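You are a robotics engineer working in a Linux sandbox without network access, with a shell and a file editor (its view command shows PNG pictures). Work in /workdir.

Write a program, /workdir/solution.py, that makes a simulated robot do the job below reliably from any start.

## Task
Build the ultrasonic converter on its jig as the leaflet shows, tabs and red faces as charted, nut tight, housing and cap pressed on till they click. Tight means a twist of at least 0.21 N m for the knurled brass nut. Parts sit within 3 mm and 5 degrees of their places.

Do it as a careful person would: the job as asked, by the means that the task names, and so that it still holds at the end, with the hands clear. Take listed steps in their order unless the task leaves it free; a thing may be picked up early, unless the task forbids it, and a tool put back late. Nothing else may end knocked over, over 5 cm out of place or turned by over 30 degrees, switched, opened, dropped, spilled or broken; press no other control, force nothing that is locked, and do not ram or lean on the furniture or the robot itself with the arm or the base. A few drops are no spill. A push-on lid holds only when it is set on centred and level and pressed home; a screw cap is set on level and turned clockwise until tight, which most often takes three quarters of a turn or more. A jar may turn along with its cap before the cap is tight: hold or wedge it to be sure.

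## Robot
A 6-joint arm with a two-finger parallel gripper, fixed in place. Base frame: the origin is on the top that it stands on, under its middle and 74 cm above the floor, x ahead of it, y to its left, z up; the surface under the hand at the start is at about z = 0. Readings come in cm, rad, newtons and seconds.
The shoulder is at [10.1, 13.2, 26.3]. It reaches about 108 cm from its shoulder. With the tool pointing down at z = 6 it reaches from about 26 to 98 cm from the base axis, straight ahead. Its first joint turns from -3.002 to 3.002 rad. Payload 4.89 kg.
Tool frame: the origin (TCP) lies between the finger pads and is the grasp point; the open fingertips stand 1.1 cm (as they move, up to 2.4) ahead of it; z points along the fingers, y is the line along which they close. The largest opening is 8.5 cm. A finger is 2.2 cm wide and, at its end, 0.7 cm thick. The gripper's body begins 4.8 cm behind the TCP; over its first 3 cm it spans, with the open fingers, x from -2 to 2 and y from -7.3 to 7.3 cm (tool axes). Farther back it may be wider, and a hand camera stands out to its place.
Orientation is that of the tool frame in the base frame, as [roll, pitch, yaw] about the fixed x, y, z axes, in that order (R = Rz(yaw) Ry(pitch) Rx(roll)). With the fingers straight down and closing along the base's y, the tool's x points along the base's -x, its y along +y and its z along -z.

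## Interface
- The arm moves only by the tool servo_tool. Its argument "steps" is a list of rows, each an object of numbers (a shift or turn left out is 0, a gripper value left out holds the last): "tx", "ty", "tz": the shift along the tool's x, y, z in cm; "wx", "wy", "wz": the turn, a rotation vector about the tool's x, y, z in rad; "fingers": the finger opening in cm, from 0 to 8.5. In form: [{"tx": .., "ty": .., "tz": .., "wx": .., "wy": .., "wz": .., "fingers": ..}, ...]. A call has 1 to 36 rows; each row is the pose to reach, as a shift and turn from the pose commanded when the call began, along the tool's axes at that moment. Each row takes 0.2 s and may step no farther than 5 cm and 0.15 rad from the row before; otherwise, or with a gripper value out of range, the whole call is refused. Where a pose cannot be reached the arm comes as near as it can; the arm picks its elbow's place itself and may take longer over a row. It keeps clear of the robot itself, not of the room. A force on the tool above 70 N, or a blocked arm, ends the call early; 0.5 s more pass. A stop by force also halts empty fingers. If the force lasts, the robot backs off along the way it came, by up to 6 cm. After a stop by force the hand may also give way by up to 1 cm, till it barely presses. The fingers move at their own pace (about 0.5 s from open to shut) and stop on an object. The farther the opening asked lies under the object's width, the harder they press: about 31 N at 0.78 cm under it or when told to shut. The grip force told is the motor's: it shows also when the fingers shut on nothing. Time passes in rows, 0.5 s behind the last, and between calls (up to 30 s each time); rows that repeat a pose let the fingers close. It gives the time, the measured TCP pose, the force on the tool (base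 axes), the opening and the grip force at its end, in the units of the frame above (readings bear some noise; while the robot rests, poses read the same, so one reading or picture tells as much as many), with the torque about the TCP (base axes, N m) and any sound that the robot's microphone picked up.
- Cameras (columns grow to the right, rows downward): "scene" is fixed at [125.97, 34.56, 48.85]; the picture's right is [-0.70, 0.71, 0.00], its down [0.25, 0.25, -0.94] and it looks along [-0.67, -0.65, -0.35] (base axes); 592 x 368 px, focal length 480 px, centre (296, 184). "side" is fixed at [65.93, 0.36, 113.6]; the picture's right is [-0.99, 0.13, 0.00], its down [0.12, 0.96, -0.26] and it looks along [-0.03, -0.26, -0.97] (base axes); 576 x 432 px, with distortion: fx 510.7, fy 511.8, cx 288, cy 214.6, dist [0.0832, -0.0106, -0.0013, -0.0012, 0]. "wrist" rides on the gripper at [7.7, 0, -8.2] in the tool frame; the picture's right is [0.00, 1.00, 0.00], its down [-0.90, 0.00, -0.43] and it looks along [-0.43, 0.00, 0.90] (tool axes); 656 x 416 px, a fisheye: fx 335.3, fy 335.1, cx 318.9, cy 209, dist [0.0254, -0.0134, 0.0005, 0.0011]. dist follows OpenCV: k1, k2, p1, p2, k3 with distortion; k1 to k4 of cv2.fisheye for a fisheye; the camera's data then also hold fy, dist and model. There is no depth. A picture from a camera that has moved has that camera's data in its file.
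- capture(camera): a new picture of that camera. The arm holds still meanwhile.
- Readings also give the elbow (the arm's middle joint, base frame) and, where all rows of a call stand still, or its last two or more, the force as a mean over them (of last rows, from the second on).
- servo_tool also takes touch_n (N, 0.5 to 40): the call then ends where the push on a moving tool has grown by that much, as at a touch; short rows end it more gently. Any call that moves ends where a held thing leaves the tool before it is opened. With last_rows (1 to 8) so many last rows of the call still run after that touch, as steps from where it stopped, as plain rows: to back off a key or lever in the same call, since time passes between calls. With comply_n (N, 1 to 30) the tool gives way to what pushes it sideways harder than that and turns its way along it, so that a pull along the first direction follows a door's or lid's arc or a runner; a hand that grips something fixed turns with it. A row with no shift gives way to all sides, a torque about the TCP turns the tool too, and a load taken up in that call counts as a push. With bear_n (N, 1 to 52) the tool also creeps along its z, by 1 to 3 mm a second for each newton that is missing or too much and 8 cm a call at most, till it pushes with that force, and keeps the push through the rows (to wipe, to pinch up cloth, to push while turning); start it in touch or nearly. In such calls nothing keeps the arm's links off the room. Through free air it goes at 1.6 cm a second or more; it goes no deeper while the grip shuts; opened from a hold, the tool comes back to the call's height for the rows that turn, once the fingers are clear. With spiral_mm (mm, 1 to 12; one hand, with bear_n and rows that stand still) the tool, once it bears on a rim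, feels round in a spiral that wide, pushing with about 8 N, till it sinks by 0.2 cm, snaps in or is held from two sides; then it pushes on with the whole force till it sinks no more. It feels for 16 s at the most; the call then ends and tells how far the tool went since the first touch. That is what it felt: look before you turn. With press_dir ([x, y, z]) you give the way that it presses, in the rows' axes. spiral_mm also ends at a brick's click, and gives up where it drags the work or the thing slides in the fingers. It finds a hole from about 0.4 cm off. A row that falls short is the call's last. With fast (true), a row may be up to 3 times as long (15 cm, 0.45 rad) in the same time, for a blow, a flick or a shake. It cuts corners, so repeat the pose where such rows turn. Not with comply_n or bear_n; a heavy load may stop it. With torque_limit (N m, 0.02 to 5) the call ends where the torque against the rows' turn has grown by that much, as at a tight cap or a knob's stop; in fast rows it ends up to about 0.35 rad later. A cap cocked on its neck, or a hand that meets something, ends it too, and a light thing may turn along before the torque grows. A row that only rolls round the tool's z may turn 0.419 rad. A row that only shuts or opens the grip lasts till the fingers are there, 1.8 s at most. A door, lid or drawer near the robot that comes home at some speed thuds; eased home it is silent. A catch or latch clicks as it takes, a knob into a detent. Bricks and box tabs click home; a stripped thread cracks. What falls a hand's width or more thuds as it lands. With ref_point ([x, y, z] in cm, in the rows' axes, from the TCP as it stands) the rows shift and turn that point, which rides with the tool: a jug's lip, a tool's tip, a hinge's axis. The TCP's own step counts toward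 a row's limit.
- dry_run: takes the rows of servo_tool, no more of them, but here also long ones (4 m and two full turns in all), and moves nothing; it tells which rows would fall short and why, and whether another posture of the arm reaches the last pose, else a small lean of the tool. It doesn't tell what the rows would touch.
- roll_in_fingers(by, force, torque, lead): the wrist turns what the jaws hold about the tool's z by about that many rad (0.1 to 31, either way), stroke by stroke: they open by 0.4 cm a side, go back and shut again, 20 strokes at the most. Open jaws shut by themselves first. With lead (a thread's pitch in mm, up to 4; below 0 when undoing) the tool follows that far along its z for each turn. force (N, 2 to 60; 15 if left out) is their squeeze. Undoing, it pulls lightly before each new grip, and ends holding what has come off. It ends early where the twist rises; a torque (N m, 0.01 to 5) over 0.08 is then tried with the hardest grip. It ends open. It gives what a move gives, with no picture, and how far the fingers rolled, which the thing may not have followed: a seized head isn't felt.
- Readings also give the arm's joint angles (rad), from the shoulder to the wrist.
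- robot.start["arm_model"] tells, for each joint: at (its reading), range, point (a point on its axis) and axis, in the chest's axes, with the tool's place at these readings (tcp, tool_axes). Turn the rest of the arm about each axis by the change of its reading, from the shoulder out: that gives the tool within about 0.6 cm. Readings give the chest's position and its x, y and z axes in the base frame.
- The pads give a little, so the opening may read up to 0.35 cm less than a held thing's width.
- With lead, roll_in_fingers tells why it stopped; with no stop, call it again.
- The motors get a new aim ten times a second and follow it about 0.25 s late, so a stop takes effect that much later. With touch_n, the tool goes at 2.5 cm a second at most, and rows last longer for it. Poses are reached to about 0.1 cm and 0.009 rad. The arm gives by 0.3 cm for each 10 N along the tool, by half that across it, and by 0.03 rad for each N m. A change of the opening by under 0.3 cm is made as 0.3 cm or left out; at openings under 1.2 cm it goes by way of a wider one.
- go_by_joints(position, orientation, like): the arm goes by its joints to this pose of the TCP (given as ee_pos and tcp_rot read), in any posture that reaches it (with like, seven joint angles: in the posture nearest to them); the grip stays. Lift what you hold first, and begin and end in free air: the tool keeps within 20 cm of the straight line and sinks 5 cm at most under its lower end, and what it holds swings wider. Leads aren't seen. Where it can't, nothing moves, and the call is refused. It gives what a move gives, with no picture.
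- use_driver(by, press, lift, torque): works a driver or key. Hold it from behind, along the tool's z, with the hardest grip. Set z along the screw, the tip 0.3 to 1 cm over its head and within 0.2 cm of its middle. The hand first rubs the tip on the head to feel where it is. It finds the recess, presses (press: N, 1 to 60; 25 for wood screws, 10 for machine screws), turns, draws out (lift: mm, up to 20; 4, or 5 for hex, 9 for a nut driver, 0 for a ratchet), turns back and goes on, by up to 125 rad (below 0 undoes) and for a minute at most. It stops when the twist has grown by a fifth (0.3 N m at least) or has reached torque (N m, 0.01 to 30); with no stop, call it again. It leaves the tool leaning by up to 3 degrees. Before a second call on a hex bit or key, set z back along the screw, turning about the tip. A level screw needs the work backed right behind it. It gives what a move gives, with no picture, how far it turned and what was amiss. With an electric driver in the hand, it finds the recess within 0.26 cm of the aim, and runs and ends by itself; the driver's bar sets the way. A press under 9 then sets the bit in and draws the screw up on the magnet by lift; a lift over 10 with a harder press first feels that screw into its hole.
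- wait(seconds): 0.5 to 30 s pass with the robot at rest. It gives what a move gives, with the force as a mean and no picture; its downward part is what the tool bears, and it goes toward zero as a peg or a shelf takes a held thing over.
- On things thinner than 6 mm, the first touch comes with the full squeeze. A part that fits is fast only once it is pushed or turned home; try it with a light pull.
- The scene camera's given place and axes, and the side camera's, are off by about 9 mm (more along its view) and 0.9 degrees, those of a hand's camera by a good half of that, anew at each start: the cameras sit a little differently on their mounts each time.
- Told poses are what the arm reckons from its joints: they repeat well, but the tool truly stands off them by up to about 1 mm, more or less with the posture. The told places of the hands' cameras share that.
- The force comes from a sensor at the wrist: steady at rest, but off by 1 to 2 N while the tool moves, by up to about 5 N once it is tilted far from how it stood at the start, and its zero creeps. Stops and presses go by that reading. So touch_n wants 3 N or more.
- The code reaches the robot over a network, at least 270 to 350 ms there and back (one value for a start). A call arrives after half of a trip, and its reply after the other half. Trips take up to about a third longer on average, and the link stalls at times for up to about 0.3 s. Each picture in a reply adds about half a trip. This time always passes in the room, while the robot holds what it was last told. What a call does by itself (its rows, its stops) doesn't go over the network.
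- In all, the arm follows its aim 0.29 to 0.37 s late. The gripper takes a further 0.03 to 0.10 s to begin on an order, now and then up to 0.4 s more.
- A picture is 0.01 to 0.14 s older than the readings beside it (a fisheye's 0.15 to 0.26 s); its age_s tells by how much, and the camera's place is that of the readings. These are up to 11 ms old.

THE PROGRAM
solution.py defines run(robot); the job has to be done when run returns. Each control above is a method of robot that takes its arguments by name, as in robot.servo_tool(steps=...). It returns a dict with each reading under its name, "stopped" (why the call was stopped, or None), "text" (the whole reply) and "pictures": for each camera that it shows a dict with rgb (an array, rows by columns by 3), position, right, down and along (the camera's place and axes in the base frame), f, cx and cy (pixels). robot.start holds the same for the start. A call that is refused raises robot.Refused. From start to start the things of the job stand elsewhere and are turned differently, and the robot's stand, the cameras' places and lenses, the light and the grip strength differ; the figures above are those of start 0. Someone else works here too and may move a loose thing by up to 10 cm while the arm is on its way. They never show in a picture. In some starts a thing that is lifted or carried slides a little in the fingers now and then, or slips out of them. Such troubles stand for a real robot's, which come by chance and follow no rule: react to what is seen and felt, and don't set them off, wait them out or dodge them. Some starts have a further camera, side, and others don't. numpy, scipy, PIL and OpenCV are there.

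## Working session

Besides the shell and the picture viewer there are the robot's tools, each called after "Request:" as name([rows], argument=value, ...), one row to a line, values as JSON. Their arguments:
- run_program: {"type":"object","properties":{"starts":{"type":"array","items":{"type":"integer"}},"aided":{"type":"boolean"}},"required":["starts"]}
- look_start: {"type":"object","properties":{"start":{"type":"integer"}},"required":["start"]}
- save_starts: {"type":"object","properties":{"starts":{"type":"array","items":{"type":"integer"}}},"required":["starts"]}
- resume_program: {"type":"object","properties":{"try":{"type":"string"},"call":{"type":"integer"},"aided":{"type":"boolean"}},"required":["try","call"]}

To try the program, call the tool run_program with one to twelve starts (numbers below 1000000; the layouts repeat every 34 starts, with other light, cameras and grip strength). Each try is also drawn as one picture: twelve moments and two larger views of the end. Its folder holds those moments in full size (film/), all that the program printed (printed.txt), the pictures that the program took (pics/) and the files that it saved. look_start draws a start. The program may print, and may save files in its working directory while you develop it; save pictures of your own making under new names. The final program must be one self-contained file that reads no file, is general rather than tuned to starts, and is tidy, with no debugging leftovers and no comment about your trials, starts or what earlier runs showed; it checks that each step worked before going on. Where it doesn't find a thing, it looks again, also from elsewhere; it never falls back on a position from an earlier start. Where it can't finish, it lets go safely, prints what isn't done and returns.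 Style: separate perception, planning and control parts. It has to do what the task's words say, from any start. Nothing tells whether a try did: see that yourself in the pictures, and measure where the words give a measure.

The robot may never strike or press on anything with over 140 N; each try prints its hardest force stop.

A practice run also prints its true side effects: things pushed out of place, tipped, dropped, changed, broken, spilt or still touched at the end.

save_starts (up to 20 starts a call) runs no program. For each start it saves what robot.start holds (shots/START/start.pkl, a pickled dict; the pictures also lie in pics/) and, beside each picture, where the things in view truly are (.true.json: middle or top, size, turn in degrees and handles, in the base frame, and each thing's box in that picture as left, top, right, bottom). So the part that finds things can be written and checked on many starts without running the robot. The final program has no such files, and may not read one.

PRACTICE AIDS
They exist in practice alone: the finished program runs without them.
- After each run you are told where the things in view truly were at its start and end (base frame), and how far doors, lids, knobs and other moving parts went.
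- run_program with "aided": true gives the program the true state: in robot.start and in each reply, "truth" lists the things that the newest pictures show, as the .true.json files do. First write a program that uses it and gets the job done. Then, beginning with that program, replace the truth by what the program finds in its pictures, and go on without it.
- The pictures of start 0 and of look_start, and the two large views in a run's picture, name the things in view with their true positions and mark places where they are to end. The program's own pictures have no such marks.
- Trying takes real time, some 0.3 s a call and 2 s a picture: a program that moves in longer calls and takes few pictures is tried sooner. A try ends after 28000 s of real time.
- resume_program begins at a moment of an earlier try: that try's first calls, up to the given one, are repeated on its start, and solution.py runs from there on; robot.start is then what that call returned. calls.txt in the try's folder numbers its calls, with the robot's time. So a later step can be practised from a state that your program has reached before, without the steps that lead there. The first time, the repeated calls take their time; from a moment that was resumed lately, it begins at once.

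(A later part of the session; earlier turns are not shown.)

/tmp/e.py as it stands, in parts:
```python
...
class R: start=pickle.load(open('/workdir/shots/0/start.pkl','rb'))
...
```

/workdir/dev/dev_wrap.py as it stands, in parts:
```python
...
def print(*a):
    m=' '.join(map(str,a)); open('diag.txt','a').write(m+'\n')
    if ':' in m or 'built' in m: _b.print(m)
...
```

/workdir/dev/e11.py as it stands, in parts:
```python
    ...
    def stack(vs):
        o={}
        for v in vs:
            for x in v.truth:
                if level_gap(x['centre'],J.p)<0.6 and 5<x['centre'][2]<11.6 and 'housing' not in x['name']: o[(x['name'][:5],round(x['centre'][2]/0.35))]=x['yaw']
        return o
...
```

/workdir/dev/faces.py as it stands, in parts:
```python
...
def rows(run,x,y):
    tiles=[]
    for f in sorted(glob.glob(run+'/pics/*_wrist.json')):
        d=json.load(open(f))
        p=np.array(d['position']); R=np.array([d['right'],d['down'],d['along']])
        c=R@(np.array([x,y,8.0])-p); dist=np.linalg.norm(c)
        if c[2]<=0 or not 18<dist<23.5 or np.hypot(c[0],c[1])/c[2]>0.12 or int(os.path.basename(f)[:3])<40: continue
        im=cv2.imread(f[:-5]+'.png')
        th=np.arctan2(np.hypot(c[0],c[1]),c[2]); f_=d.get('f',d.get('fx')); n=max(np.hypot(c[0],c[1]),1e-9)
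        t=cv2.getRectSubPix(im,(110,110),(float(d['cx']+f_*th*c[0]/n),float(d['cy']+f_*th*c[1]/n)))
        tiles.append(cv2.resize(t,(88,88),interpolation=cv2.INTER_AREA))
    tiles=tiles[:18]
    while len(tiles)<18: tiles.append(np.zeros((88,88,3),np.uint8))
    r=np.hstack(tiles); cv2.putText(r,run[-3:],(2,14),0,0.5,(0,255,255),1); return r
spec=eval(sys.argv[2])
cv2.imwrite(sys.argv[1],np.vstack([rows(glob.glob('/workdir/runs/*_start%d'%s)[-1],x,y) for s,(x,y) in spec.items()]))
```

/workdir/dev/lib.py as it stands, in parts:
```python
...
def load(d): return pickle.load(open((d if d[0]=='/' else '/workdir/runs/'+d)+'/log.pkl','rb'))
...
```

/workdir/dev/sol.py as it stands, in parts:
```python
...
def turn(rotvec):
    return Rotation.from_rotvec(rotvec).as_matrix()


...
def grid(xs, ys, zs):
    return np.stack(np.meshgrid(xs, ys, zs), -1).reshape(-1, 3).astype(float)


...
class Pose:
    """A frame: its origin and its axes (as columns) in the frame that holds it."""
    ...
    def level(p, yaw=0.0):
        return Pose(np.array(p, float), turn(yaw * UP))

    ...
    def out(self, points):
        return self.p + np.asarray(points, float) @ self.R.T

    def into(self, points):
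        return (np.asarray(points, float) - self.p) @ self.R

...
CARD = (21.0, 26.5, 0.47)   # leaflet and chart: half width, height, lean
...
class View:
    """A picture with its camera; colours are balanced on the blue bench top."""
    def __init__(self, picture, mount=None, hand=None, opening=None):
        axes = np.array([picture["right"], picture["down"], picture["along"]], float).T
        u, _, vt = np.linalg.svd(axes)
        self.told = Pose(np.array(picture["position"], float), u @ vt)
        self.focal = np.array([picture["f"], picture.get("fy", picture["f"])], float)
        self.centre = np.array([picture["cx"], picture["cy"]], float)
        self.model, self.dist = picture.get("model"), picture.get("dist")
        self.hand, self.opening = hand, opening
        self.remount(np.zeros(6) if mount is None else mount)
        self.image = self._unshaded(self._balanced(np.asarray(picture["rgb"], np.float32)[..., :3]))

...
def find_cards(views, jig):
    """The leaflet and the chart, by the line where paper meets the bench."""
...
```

```bash
cd /workdir/dev; export OMP_NUM_THREADS=1; cat > charts.py <<'EOF'
import sys, glob, json, os, cv2, numpy as np
from sol import *
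def mk(f):
    d=json.load(open(f)); d['rgb']=cv2.imread(f[:-5]+'.png')[...,::-1]; return d
def tile(s,x,y,yaw):
    run=glob.glob('/workdir/runs/*_start%d'%s)[-1]
    files=sorted(glob.glob(run+'/pics/*_wrist.json'))
    jig=Pose.level([x,y,0],np.radians(yaw))
    cards=find_cards([View(mk(f)) for f in files[:16]],jig)
    card=max(cards,key=lambda c:jig.into(c.p)[0]); face=card@Pose(np.zeros(3),turn([-CARD[2],0,0]))
    u,v=np.meshgrid(np.linspace(-21,21,390),np.linspace(29,0,270))
    P=face.out(np.stack([u,0*u,v],-1)); T=face.out(grid([0,10,19],0,[2,12,24]))
    best=None
    for f in files:
        d=json.load(open(f)); R=np.array([d['right'],d['down'],d['along']]); c=(T-d['position'])@R.T
        if (c[:,2]<=1).any(): continue
        px=cv2.fisheye.projectPoints(c[None],np.zeros(3),np.zeros(3),np.array([[d['f'],0,d['cx']],[0,d['fy'],d['cy']],[0,0,1]]),np.array(d['dist']))[0][0]
        ok=((px[:,0]>0)&(px[:,0]<655)&(px[:,1]>0)&(px[:,1]<330)).mean()
        sc=ok**4*cv2.contourArea(cv2.convexHull(px.astype(np.float32)))
        if best is None or sc>best[0]: best=(sc,f)
    d=mk(best[1]); R=np.array([d['right'],d['down'],d['along']]); c=(P.reshape(-1,3)-d['position'])@R.T
    px=cv2.fisheye.projectPoints(c[None],np.zeros(3),np.zeros(3),np.array([[d['f'],0,d['cx']],[0,d['fy'],d['cy']],[0,0,1]]),np.array(d['dist']))[0][0].reshape(270,390,2).astype(np.float32)
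    t=cv2.remap(np.ascontiguousarray(d['rgb'][...,::-1]),px[...,0],px[...,1],cv2.INTER_CUBIC)
    cv2.putText(t,str(s),(2,264),0,0.6,(255,0,255),2); return t
S={240:(27.5,-49,-90),241:(51,-27.5,180),242:(27.5,-54,-90),243:(51,-27.5,180),244:(27.5,-49,-90),245:(15.2,54.1,45),246:(17.5,-54,-90),247:(27.5,-54,-90),248:(27.5,-49,-90),249:(55.5,16.6,-135),250:(51,-27.5,180)}
ts=[]
for s,a in S.items():
    try: ts.append(tile(s,*a))
    except Exception as e: print(s,repr(e)[:100])
while len(ts)%4: ts.append(np.zeros_like(ts[0]))
cv2.imwrite('charts.png',np.vstack([np.hstack(ts[i:i+4]) for i in range(0,len(ts),4)]))
EOF
python charts.py
```

```text
(no output)
```

View /workdir/dev/charts.png

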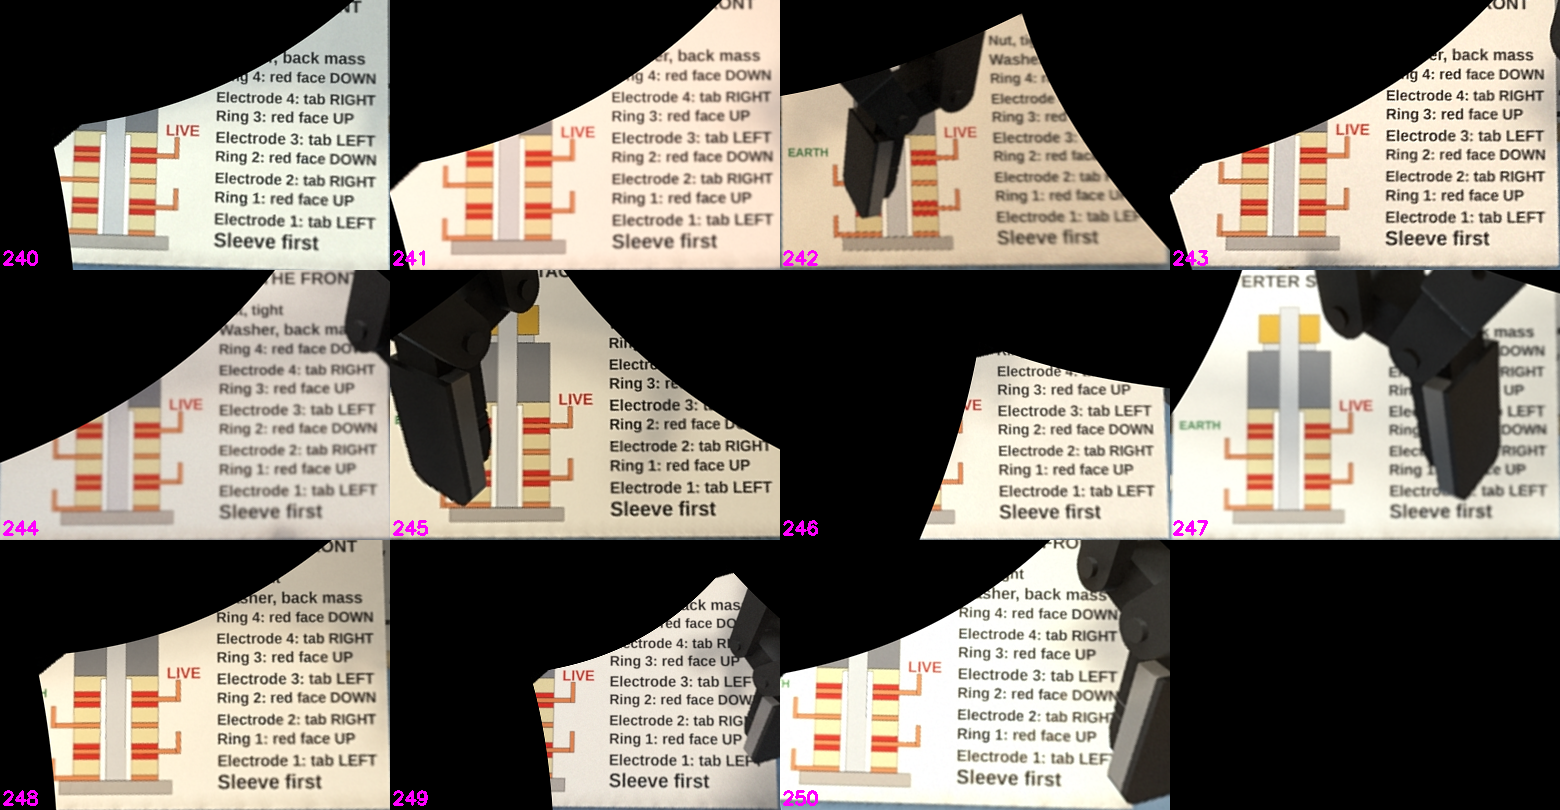

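```bash
cd /workdir/runs; ls -ld --time-style=full-iso 034_* | awk '{print $7, $9}'; ls -la 034_start251 2>&1 | head; tail -3 034_start251/calls.txt 2>&1; df -h /workdir | tail -1; du -sh /workdir/runs; grep -n "while " /workdir/solution.py
```

```text
10:58:39.894612175 034_start240
10:59:44.538614538 034_start241
11:01:52.162619203 034_start242
10:56:13.974606842 034_start243
10:56:23.950607207 034_start244
10:56:44.254607949 034_start245
10:58:35.102612000 034_start246
10:56:18.702607015 034_start247
10:57:49.674610340 034_start248
10:57:01.734608588 034_start249
10:58:34.602611982 034_start250
10:37:50.762566521 034_start251
total 132
drwxr-xr-x   4 agent agent   4096 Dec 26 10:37 .
drwxr-xr-x 130 agent agent   4096 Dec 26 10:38 ..
drwxr-xr-x   2 agent agent   4096 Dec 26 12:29 .link
drwxr-xr-x   2 agent agent   4096 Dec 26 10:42 pics
-rw-r--r--   1 agent agent    260 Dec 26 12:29 printed.txt
-rw-r--r--   1 agent agent 112801 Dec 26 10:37 solution.py
tail: cannot open '034_start251/calls.txt' for reading: No such file or directory
/dev/vda        252G   15G   67G  19% /
13G	/workdir/runs
1172:    while len(places) < count and scores.max() > least:
1795:        while poses:
2367:        while left:
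```

```bash
cd /workdir/runs/034_start251; cat printed.txt; echo; ls -l --time-style=full-iso pics | awk '{print $7,$9}' | grep png | tail -6; ls pics | wc -l; sed -n 1166,1182p /workdir/solution.py
```

```text
electrode 1: it has turned in the fingers
electrode 1: it does not go on the bolt
Stopped at the electrode 1: it was not found. Not done: electrode 1, ring 1, electrode 2, ring 2, electrode 3, ring 3, electrode 4, ring 4, back mass, washer, nut, housing, cap.

00:00:00.000000000 071_wrist.png
00:00:00.000000000 073_wrist.png
00:00:00.000000000 077_wrist.png
00:00:00.000000000 079_wrist.png
00:00:00.000000000 084_wrist.png
00:00:00.000000000 086_wrist.png
54
        scores.append(score.ravel())
    return cells * [1, 1, 0], np.max(scores, 0), jig.yaw + yaws[np.argmax(scores, 0)]


def _best_places(cells, scores, yaws, least, apart, count=2):
    places = []
    while len(places) < count and scores.max() > least:
        best = scores.argmax()
        places.append(Pose.level(cells[best], yaws[best]))
        scores = scores * (np.linalg.norm(cells - cells[best], axis=1) > apart)
    return places


def board_outline(eye):
    return _rectangle(-np.array(BOARD[:2]), BOARD[:2], BOARD[2], 14)
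```

```bash
cd /workdir/runs/034_start251; export OMP_NUM_THREADS=1; ls pics | grep png | tr '\n' ' '; python - <<'EOF'
import cv2,glob,numpy as np,os,json
fs=sorted(glob.glob('pics/*_wrist.png'))[-12:]
ts=[]
for f in fs:
    t=cv2.resize(cv2.imread(f),(492,312),interpolation=cv2.INTER_AREA); cv2.putText(t,os.path.basename(f)[:3],(2,18),0,0.7,(0,255,255),2); ts.append(t)
    d=json.load(open(f[:-4]+'.json')); print(os.path.basename(f)[:3],d['position'],d['along'])
cv2.imwrite('/workdir/dev/m251.png',np.vstack([np.hstack(ts[i:i+3]) for i in range(0,12,3)]))
EOF
```

```text
000_scene.png 000_side.png 000_wrist.png 002_wrist.png 005_wrist.png 009_wrist.png 012_wrist.png 014_wrist.png 017_wrist.png 020_wrist.png 022_wrist.png 025_wrist.png 027_wrist.png 030_wrist.png 033_wrist.png 037_wrist.png 040_wrist.png 049_wrist.png 057_wrist.png 060_wrist.png 062_wrist.png 071_wrist.png 073_wrist.png 077_wrist.png 079_wrist.png 084_wrist.png 086_wrist.png 037 [22.85, -61.74, 25.08] [-0.5811, 0.2649, -0.7696]
040 [29.12, -22.58, 21.28] [0.1102, -0.4121, -0.9045]
049 [27.53, -36.3, 26.21] [0.0038, -0.4338, -0.901]
057 [27.62, -35.99, 25.34] [-0.0056, -0.4568, -0.8896]
060 [27.58, -32.76, 25.61] [-0.0018, -0.6806, -0.7326]
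062 [24.55, -60.73, 19.68] [0.0664, -0.421, -0.9046]
071 [27.54, -33.92, 24.88] [-0.001, -0.431, -0.9023]
073 [27.54, -33.92, 24.88] [-0.001, -0.431, -0.9023]
077 [26.63, -32.56, 22.42] [0.0476, -0.5853, -0.8094]
079 [26.79, -34.12, 24.36] [0.0374, -0.4347, -0.8998]
084 [26.87, -33.99, 24.46] [0.0281, -0.4507, -0.8922]
086 [13.11, -70.9, 16.8] [0.0147, 0.0903, -0.9958]
```

View /workdir/dev/m251.png

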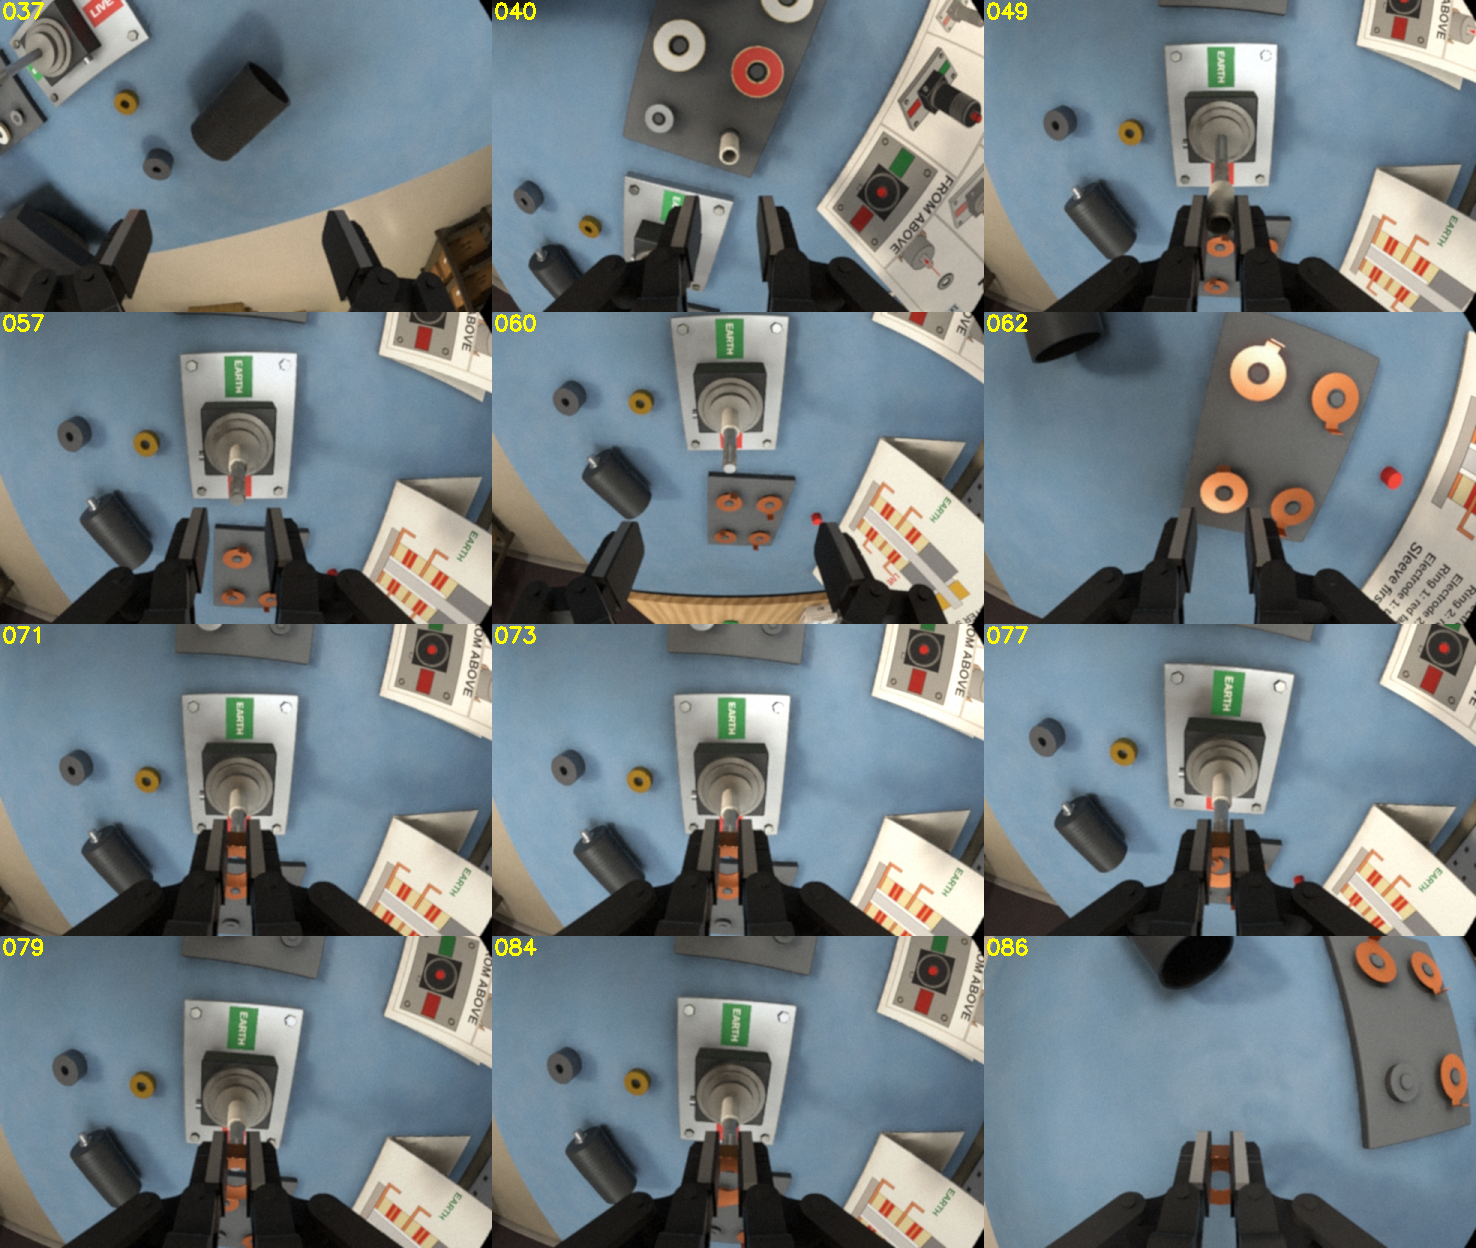

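```bash
cd /workdir/runs; export OMP_NUM_THREADS=1; python - <<'EOF'
import cv2,glob,numpy as np,os,json
fs=['034_start251/pics/%s_wrist.png'%k for k in ('071','077','079','084','086')]
for run in ('034_start240','034_start248','034_start244'):
    for f in sorted(glob.glob(run+'/pics/*_wrist.json')):
        d=json.load(open(f))
        if 55<int(os.path.basename(f)[:3])<85 and abs(d['position'][2]-24.9)<0.3 and abs(d['position'][1]+34)<1: fs.append(f[:-5]+'.png'); break
ts=[]
for f in fs:
    t=cv2.resize(cv2.imread(f)[216:416,239:399],None,fx=2.4,fy=2.4,interpolation=cv2.INTER_CUBIC); cv2.putText(t,f[9:12]+' '+os.path.basename(f)[:3],(2,18),0,0.7,(0,255,255),2); ts.append(t)
while len(ts)%4: ts.append(0*ts[0])
cv2.imwrite('/workdir/dev/m251.png',np.vstack([np.hstack(ts[i:i+4]) for i in range(0,len(ts),4)]))
EOF
grep -n "def fit_held" -B45 -A45 /workdir/dev/src/f_parts.py
```

```text
236-        place = view.on_level(view.project(spot.pose.p), spot.pose.p[2] - spot.foot + level)
237-        propped = any_way and bench.covers(place, kind.radius) and level > bench.levels(place)[0] - 0.6
238-        if propped or min(abs(level - z) for z in bench.levels(place)) < 0.3:
239-            places.append(spot.at(Pose(place, spot.pose.R)))
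240-    places += [thing.flipped() for thing in places if kind.closed and spot.lying]
241-    return [thing for thing in places if not bench.is_taken(thing)]
242-
243-
244-def find_parts(fresh, views, kind, bench, any_way=False, count=1):
245-    """Sightings of a kind of part in the fresh views, where no other is known to be; the likeliest first."""
246-    others = bench.fixtures()
247-    roughs = [rough for view in fresh for spot in spot_parts(view, kind, attitudes(kind, any_way), open_ground(view, others))
248-              for rough in _along_sight(view, spot, bench, any_way)]
249-    roughs.sort(key=lambda t: -likeness(best_views(views, t.pose.p + UP, others), t, others, bench))
250-    found = [settle(views, rough, bench, any_way) for rough in _distinct(roughs)[:2 * count + 4 + 6 * any_way]]
251-    return sorted((s for s in found if not bench.is_taken(s.thing)), key=lambda s: -s.score)
252-
253-
254-def with_tab(views, thing, others, swing=np.pi):
255-    """The thing turned, by up to `swing`, as the pictures show its tab; the score tells how clearly they do.
256-
257-    An electrode that leans may also lie upside down."""
258-    if thing.kind is not ELECTRODE:
259-        return Sighting(thing, 1.0)
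260-    if not views:
261-        return Sighting(thing, 0.0)
262-    pose = thing.pose
263-    if swing > 1:
264-        faces = [face for face in (pose, thing.flipped().pose) if face.axis[2] > 0 or thing.lean > 0.1]
265-        turned = [turn_to_tab(views, face, others, np.arange(-swing, swing, 0.04)) for face in faces]
266-        pose, swing = max(turned, key=lambda t: t[1])[0], 0.1
267-    pose, score = turn_to_tab(views, pose, others, np.linspace(-swing, swing, 41))
268-    fit = fit_part(views, thing.at(pose), (0.03, 0.03, 1e-3, 1e-3, 1e-3, 0.05), others, None, (1.5, 1.5), pose.R, True)
269-    return Sighting(fit.thing, score)
270-
271-
272-def confirm(view, thing, bench):
273-    """Find a known part again in a close view."""
274-    others = bench.fixtures()
275-    moved = thing.at(slide(view, partial(part_outline, thing.kind, tab=False), thing.pose, 8, others=others))
276-    swing = 0.1 if thing.lying else 1e-3
277-    found = fit_part([view], moved, (0.5, 0.5, 1e-3, 1e-3, 1e-3, swing), others)
278-    return Sighting(with_tab([view], found.thing, others, 0.3).thing, found.score)
279-
280-
281:def fit_held(view, thing):
282-    """Where a held thing is now: about as it was taken, unless it has clearly slid or swung between the pads."""
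283-    axes, pads = view.hand.R, view.hand.out([0, 0, fingertip(view.opening) - 0.5])
284-    kept = fit_part([view], thing, (0.15, 0.1, 0.03, 0.01, 0.02, 1e-3), reaches=(8, 5, 3, 2, 1.5), axes=axes)
285-    roughs = [thing.at(Pose(pads + rise * UP, turn(swing * axes[:, 1])) @ thing.pose.shifted(-pads))
286-              for swing in np.arange(-1, 1.01, 0.125) for rise in np.arange(-2.4, 1.3, 0.2)]
287-    roughs.sort(key=lambda rough: -likeness([view], rough, ()))
288-    moved = max((fit_part([view], rough, (0.15, 0.1, 0.2, 0.02, 0.1, 1e-3), reaches=(4, 3, 2, 1.5), axes=axes)
289-                 for rough in roughs[:6]), key=lambda s: s.score)
290-    drooped = thing.kind is ELECTRODE and moved.thing.pose.angle_to(thing.pose) < 0.2
291-    best = moved if moved.score > (1.3 if drooped else 1.7) * kept.score + 0.02 else kept
292-    return with_tab([view], best.thing, (), 0.3).thing
293-
294-
295-def find_on_bolt(views, step, bench):
296-    """The step's part on the bolt: squarely on its seat, unless it clearly hangs or lies the wrong way up."""
297-    kind, others = step.kind, replace(bench, loose=[]).solids()
298-    ways = [axes for axes in attitudes(kind, True) if abs(axes[2, 2]) > 0.5]
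299-    roughs = [Thing(kind, bench.jig @ Pose(step.seat.p + rise * UP, axes))
300-              for rise in np.arange(0, max(BOLT_TOP - step.foot, 1.3) + 0.2, 0.25) for axes in ways]
301-    roughs.sort(key=lambda rough: -likeness(views, rough, others))
302-    seated = fit_part(views, Thing(kind, bench.jig @ step.seat), (0.1, 0.1, 0.04, 0.005, 0.005, 1e-3), others)
303-    free = max((fit_part(views, rough, (0.1, 0.1, 0.2, 0.15, 0.15, 1e-3), others, reaches=(4, 3, 2, 1.5))
304-                for rough in roughs[:6]), key=lambda s: s.score)
305-    body = seated if seated.score > 0.8 * free.score else free
306-    tab = with_tab(views, body.thing, others)
307-    if body is seated:
308-        charted = with_tab(views, body.thing, others, 0.3)
309-        tab = charted if charted.score > 0.8 * tab.score else tab
310-    return Sighting(tab.thing, min(body.score, tab.score))
311-
312-
313-def find_seat(view, bench, held, step):
314-    """The jig's frame as this view has it, shifted to the middle of what the held part must go over."""
315-    hiding = [solid for thing in bench.built + [held] for solid in thing.solids()]
316-    jig = fit_edges([view], jig_outline, bench.jig, (0.2, 0.2, 0.1, 0.002, 0.002, 0.01), (3, 2, 1.5), hiding).pose
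317-    under = {ELECTRODE: SLEEVE, RING: SLEEVE, CAP: HOUSING}.get(step.kind)
318-    for guide in (t for t in bench.built if t.kind is under and view.shows(t.pose.out(under.height / 2 * UP), 0.6)):
319-        hiding = [solid for thing in bench.built + [held] if thing is not guide for solid in thing.solids()]
320-        centred = guide.at(Pose(np.r_[jig.p[:2], jig.p[2] + guide.pose.p[2]], jig.R))
321-        fit = fit_edges([view], partial(part_outline, guide.kind), centred.pose, (0.08, 0.08, 0.02, 0.003, 0.003, 1e-3),
322-                        others=hiding + [jig_solids(jig)[-1]] * (guide.kind is SLEEVE))
323-        if fit.support > 0.3:
324-            return jig.shifted(np.clip(fit.pose.p - centred.pose.p, -0.12, 0.12) * [1, 1, 0])
325-    return jig
326-
```

View /workdir/dev/m251.png

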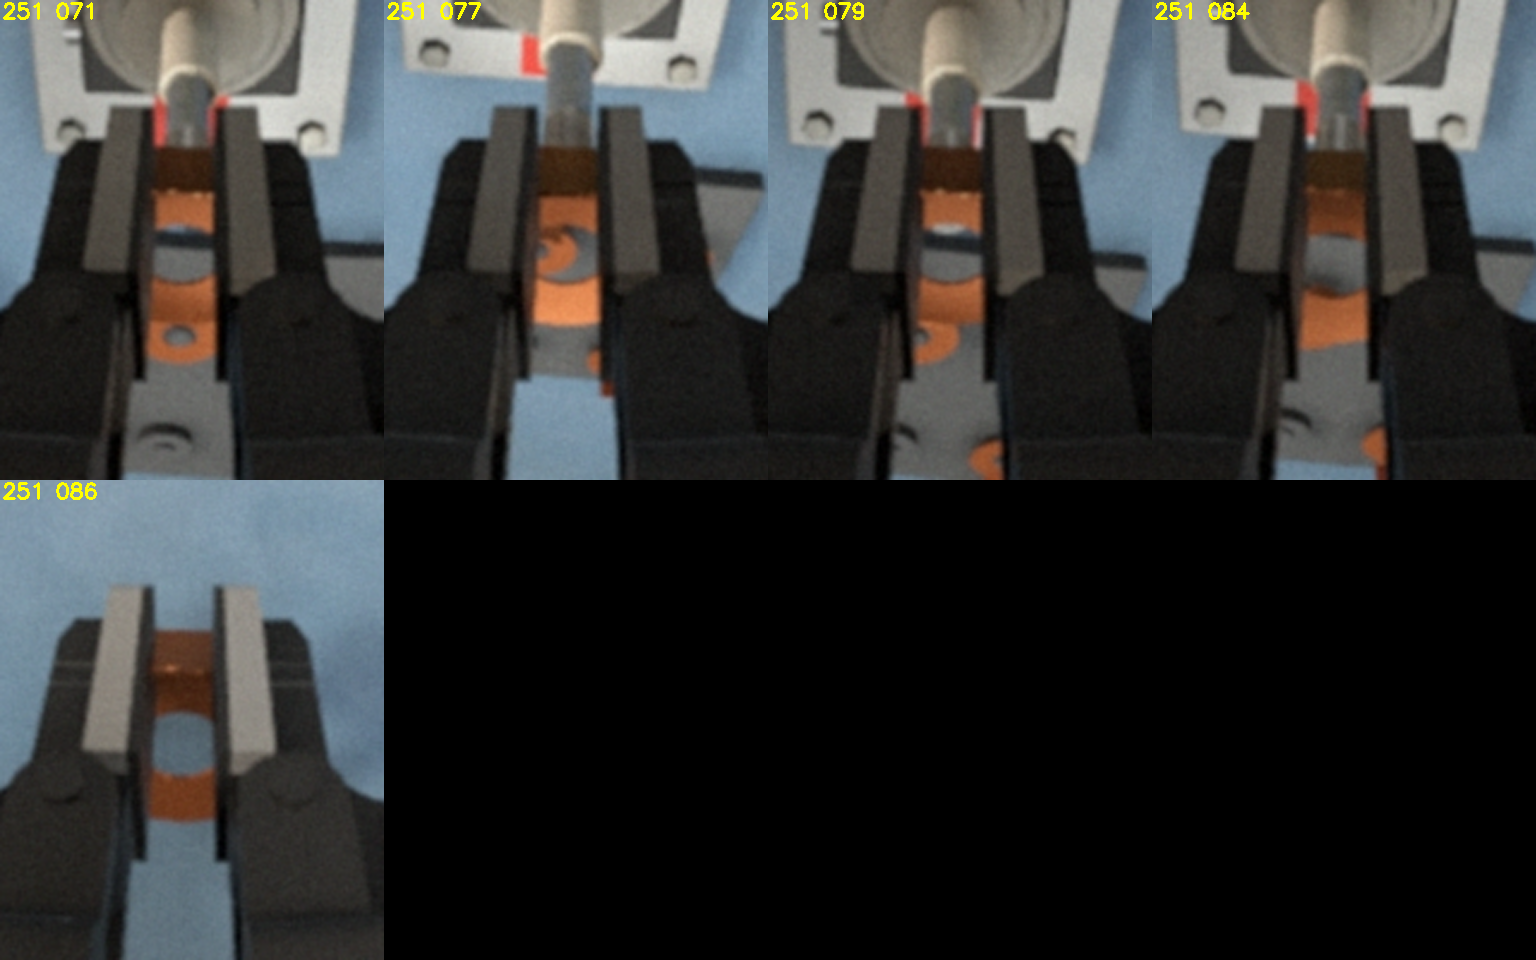

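```bash
cd /workdir/dev; sed -n 1,232p src/f_parts.py
```

```text
# ----------------------------------------------------------------------------
# Perception: the parts
# ----------------------------------------------------------------------------

def shiny(test):
    """A metal's colour, or the glare that may hide it."""
    return lambda c: np.maximum(test(c), 0.5 * ramp(c[..., 0], 170, 200) * ramp(c[..., 1], 150, 180))


COLOURS = {SLEEVE: is_white, ELECTRODE: shiny(is_copper), RING: is_white, MASS: is_neutral,
           WASHER: is_neutral, NUT: shiny(is_brass), HOUSING: is_black, CAP: is_red}


def tab_outline(eye=None):
    reach, side, height = TAB
    path = [(ELECTRODE.radius, 0.05), (reach - 0.05, 0.05), (reach - 0.05, height - 0.05)]
    edges = [_stroke((a[0], y, a[1]), (b[0], y, b[1]), 4) for a, b in zip(path, path[1:]) for y in (side, -side)]
    return np.vstack(edges + [_stroke((x, -side, z), (x, side, z), 4) for x, z in path[1:]])


def part_outline(kind, eye, tab=True):
    """A part's edges in its own frame, as an eye at this place sees them."""
    half = kind.height / 2
    ends = (half, -half) if kind.height > 0.5 else (np.copysign(half, eye[2]),)
    cuts = [kind.bevel / 2 * (z > 0 or kind.plain) for z in ends]
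    edges = [_circle(kind.radius - cut, z - np.sign(z) * cut, int(14 + 12 * kind.radius)) for z, cut in zip(ends, cuts)]
    edges += [_circle(kind.bore, z, int(10 + 12 * kind.bore)) for z in ends if z < 0 or not kind.closed]
    if kind is RING:
        edges += [_circle(radius, half, int(10 + 12 * radius)) for radius in RING_FACE]
    if kind.height > 1:
        edges.append(_flanks(kind.radius, -half, half, eye, int(2.5 * kind.height)))
    if kind is HOUSING:
        radius, length = CONNECTOR
        edges += [_circle(radius, half + length, 12), _flanks(radius, half + 0.2, half + length, eye, 5),
                  _circle(FLANGE[0], half + FLANGE[1], 16)]
    edges = np.vstack(edges)
    if kind is ELECTRODE and tab:
        edges = np.vstack([edges[edges[:, 0] < kind.radius - 0.08], tab_outline()])
    points = edges[:, :3]
    hidden = Cylinder(Pose(np.zeros(3)), kind.radius, half).hides(eye, points, -0.02 - kind.bevel / 2)
    at_near_end = points + (eye - points) * ((np.copysign(half, eye[2]) - points[:, 2]) / (eye[2] - points[:, 2]))[:, None]
    through_bore = np.maximum(np.hypot(*points.T[:2]) - 0.15, np.hypot(*at_near_end.T[:2])) < kind.bore - 0.12
    return edges[~hidden | (through_bore & (not kind.closed))]


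def part_patches(kind, eye):
    """Points on the part's skin that face the eye, each lot with the colour that it should have."""
    half, up = kind.height / 2, np.copysign(1, eye[2])
    around = heading(np.linspace(0, 2 * np.pi, 14, endpoint=False))
    if kind is RING and abs(unit(eye)[2]) < 0.5:
        flank = kind.radius * heading(bearing(eye) + np.linspace(-1, 1, 7))
        return [(np.vstack([flank + z * UP for z in (-half / 3, half / 3)]), is_ivory)]
    inner = 0 if kind.closed else kind.bore
    points = [(inner + f * (kind.radius - inner)) * around + up * half * UP for f in (0.35, 0.65)]
    normals = [np.tile(up * UP, (28, 1))]
    if kind.height > 1:
        points += [kind.radius * around + f * half * UP for f in (-0.7, -0.25, 0.25, 0.7)]
        normals += [around] * 4
    points, normals = np.vstack(points), np.vstack(normals)
    patches = [(points[(unit(eye - points) * normals).sum(1) > 0.4], is_red if kind is RING and up > 0 else COLOURS[kind])]
    if kind is HOUSING:
        pin = grid([-0.2, 0.2], [-0.2, 0.2], half + np.array([0.7, 1.0]))
        body = Cylinder(Pose(np.zeros(3)), kind.radius, half)
        patches.append((pin[~body.hides(eye, pin, 0.1)], is_neutral))
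    return patches


def colour_match(views, thing, others=(), bench=None):
    """How well the pictures show the thing's colours at its place, and the bench's round it (0 to 1).

    With no bench given, the thing may be in the hand's shade, where white looks grey."""
    matches = [[0.5], [0.5], [0.5]]
    for view in views:
        eye = thing.pose.into(view.pose.p)
        patches = dict(enumerate(part_patches(thing.kind, eye)))
        if bench is not None:
            patches[2] = (part_fringe(thing.kind, eye), is_bench)
        for index, (local, test) in patches.items():
            points = thing.pose.out(local)
            pixels = view.project(points[view.shows(points) & in_sight(view.pose.p, points, others)])
            if len(pixels):
                colours = view.sample(pixels)
                match = (is_neutral if test is is_white and bench is None else test)(colours)
                if test is is_bench:
                    slab = np.maximum(is_neutral(colours), 1 - patches[0][1](colours))
                    match = np.maximum(match, slab * bench.covers(view.on_level(pixels, BOARD[2] / 2), 0.8))
                matches[index].extend(match)
    skin, pin, fringe = map(np.mean, matches)
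    return float(skin * (0.5 + 0.5 * pin if thing.kind is HOUSING else 1) * (1 if bench is None else 0.2 + 0.8 * fringe))


def likeness(views, thing, others, bench=None):
    """How clearly the pictures show the thing's edges and colours about its place (0 to 1)."""
    probes = [Probe(view, partial(part_outline, thing.kind, tab=False), thing.pose, 2, others) for view in views]
    clearness = np.concatenate([[]] + [probe.nearest_edges(2)[1] for probe in probes])
    return clearness.sum() / (len(clearness) + 8) * colour_match(views, thing, others, bench)


def part_fringe(kind, eye):
    """Points that show just outside a part's round body."""
    gap = 0.012 * np.linalg.norm(eye) + 0.1
    half = kind.height / 2
    points = np.vstack([_circle(kind.radius + gap, z, 16)[:, :3] for z in (-half, 0, half)])
    return points[~Cylinder(Pose(np.zeros(3)), kind.radius, half).hides(eye, eye + 2 * (points - eye), gap / 2)]


def attitudes(kind, any_way):
    """The ways a part may rest: as it is laid out, or after a fall."""
    ways = [turn(np.pi / 2 * heading(a)) for a in np.arange(0, np.pi if kind.plain or kind is HOUSING else 2 * np.pi, np.pi / 14)]
    flat = [np.eye(3), FLIPPED] if kind is RING or (any_way and not kind.plain) else [np.eye(3)]
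    if not any_way:
        return ways if kind is HOUSING else flat
    leaning = [turn(0.45 * heading(a)) @ axes for a in np.arange(8) * np.pi / 4 for axes in flat]
    return flat + (leaning if kind.height < kind.radius * 1.2 else []) + (ways if kind.height > 0.5 else [])


def _window(image, corner, size):
    return image[corner[1]:corner[1] + size, corner[0]:corner[0] + size]


def open_ground(view, solids):
    """The pixels that show free room just over the bench."""
    height, width = view.image.shape[:2]
    columns, rows = np.arange(4, width, 8), np.arange(4, height, 8)
    points = view.on_level(grid(columns, rows, 0)[:, :2], 1.5)
    free = view.shows(points) & in_sight(view.pose.p, points, solids) & view.is_near(points)
    return cv2.resize(free.reshape(len(rows), -1).astype(np.float32), (width, height))


def spot_parts(view, kind, ways, free):
    """The places in one picture that look most like a part, as rough things."""
    tile, pad = 40, 160
    tests = [is_red, is_white, is_ivory] if kind is RING else [COLOURS[kind]]
    colours = {test: np.pad(test(view.image) * free, pad) for test in tests}
    edges = np.pad(view.edge_maps, ((0, 0), (pad, pad), (pad, pad)))
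    peaks = []
    for corner in grid(*[np.arange(0, size, tile) for size in free.shape[::-1]], 0)[:, :2].astype(int):
        if max(_window(image, corner + pad - 8, tile + 16).sum() for image in colours.values()) < 25:
            continue
        middle = corner + tile // 2
        for axes in ways:
            level = (0.0 if kind is HOUSING else 1.0) - Thing(kind, Pose(np.zeros(3), axes)).foot
            pose = Pose(view.on_level(middle, level), axes)
            eye = pose.into(view.pose.p)

            def corners(local):
                return np.clip(np.rint(view.project(pose.out(local)) - middle), -pad, pad - tile).astype(int) + corner + pad

            skin, test = part_patches(kind, eye)[0]
            score = sum(_window(colours[test], at, tile) for at in corners(skin)) / (len(skin) + 1)
            if np.max(score) < 0.45:
                continue
            rim = part_outline(kind, eye, tab=False)
            along = view.project(pose.out(rim[:, :3] + 0.01 * rim[:, 3:])) - view.project(pose.out(rim[:, :3]))
            across = np.rint(np.arctan2(along[:, 1], along[:, 0]) * 8 / np.pi + 4).astype(int) % 8
            score *= sum(_window(edges[k], at, tile) for k, at in zip(across, corners(rim[:, :3]))) / len(rim)
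            best = corner + np.unravel_index(score.argmax(), score.shape)[::-1]
            peaks.append((score.max(), Thing(kind, Pose(view.on_level(best, level), axes))))
    return _distinct([thing for score, thing in sorted(peaks, key=lambda p: -p[0]) if score > 0.1])[:12]


def _distinct(things):
    """Of things in one place, the first few that differ in attitude or height."""
    kept = []
    for thing in things:
        near = [t for t in kept if level_gap(t.pose.p, thing.pose.p) < thing.kind.radius]
        if len(near) < 3 and all(t.pose.axis @ thing.pose.axis < 0.8 or abs(t.foot - thing.foot) > 0.5 for t in near):
            kept.append(thing)
    return kept


def turn_to_tab(views, pose, others, yaws):
    """An electrode's pose, turned about its axis to where the pictures show its tab best, and how well (0 to 1)."""
    rim, disc = tab_outline(), Cylinder(pose, ELECTRODE.radius, ELECTRODE.height / 2)
    skin = np.vstack([grid([2.05, 2.2], [-0.35, 0, 0.35], 0.05), grid([2.35], [-0.35, 0, 0.35], [0.4, 0.8])])
    scores = np.zeros((len(yaws), len(views)))
    for i, j in np.ndindex(scores.shape):
        turned, view = pose @ Pose.level(np.zeros(3), yaws[i]), views[j]
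        points, eye = turned.out(skin), view.pose.p
        telling = view.shows(points) & in_sight(eye, points, others) & ~disc.hides(eye, 2 * points - eye)
        gap, clearness = Probe(view, lambda _: rim, turned, 1, others).nearest_edges(1)
        scores[i, j] = ((clearness * ramp(np.abs(gap), 2.5, 0.5)).sum() / len(rim)
                        + ((is_coppery(view.colours(points)) - 0.5) * telling).mean()) / 1.5
    best = scores.sum(1).argmax()
    return pose @ Pose.level(np.zeros(3), yaws[best]), float(scores[best].max() + scores[best].mean()) / 2


@dataclass
class Sighting:
    thing: Thing
    score: float


def best_views(views, point, others, count=4):
    """The nearest views that show a point."""
    views = [view for view in views
             if view.shows(point, 1.0) and view.is_near(point) and in_sight(view.pose.p, point, others)]
    return sorted(views, key=lambda view: np.linalg.norm(view.pose.p - point))[:count]


def fit_part(views, thing, spread, others=(), bench=None, reaches=(3, 2, 1.5), axes=np.eye(3), tab=False):
    """Refine a part's pose; the score tells how well edges and colours bear it out."""
    if not views:
        return Sighting(thing, 0.0)
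    fit = fit_edges(views, partial(part_outline, thing.kind, tab=tab), thing.pose, spread, reaches, others, axes)
    thing = thing.at(fit.pose)
    return Sighting(thing, fit.support * colour_match(views, thing, others, bench))


def settle(views, thing, bench, any_way):
    """Fit a part that rests somewhere: level, unless it clearly leans."""
    others = bench.fixtures()
    views = best_views(views, thing.pose.p + UP, others)
    if not any_way:
        return fit_part(views, levelled(thing, bench), (1, 1, 1e-3, 1e-3, 1e-3, 0.2), others, bench, (4, 2.5, 1.5))
    free = fit_part(views, thing, (1, 1, 0.3, 0.2, 0.2, 0.2), others, bench, (4, 3, 2, 1.5))
    level = settle(views, free.thing, bench, False)
    for sighting in (free, level):
        sighting.score *= 1 - 0.5 * ramp(bench.misfit(sighting.thing), 0.15, 0.4)
    return level if level.score > 0.9 * free.score else free


def levelled(thing, bench):
    """The nearest pose in which the thing stands or lies squarely on the ground."""
    axis = unit(thing.pose.axis * ([1, 1, 0] if thing.lying else UP))
    swing = np.cross(thing.pose.axis, axis)
    even = thing.at(Pose(thing.pose.p, turn(unit(swing) * np.arcsin(np.linalg.norm(swing))) @ thing.pose.R))
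    level = min(bench.levels(thing.pose.p), key=lambda z: abs(z - even.foot))
    return even.at(even.pose.shifted((level - even.foot) * UP))


def _along_sight(view, spot, bench, any_way):
```

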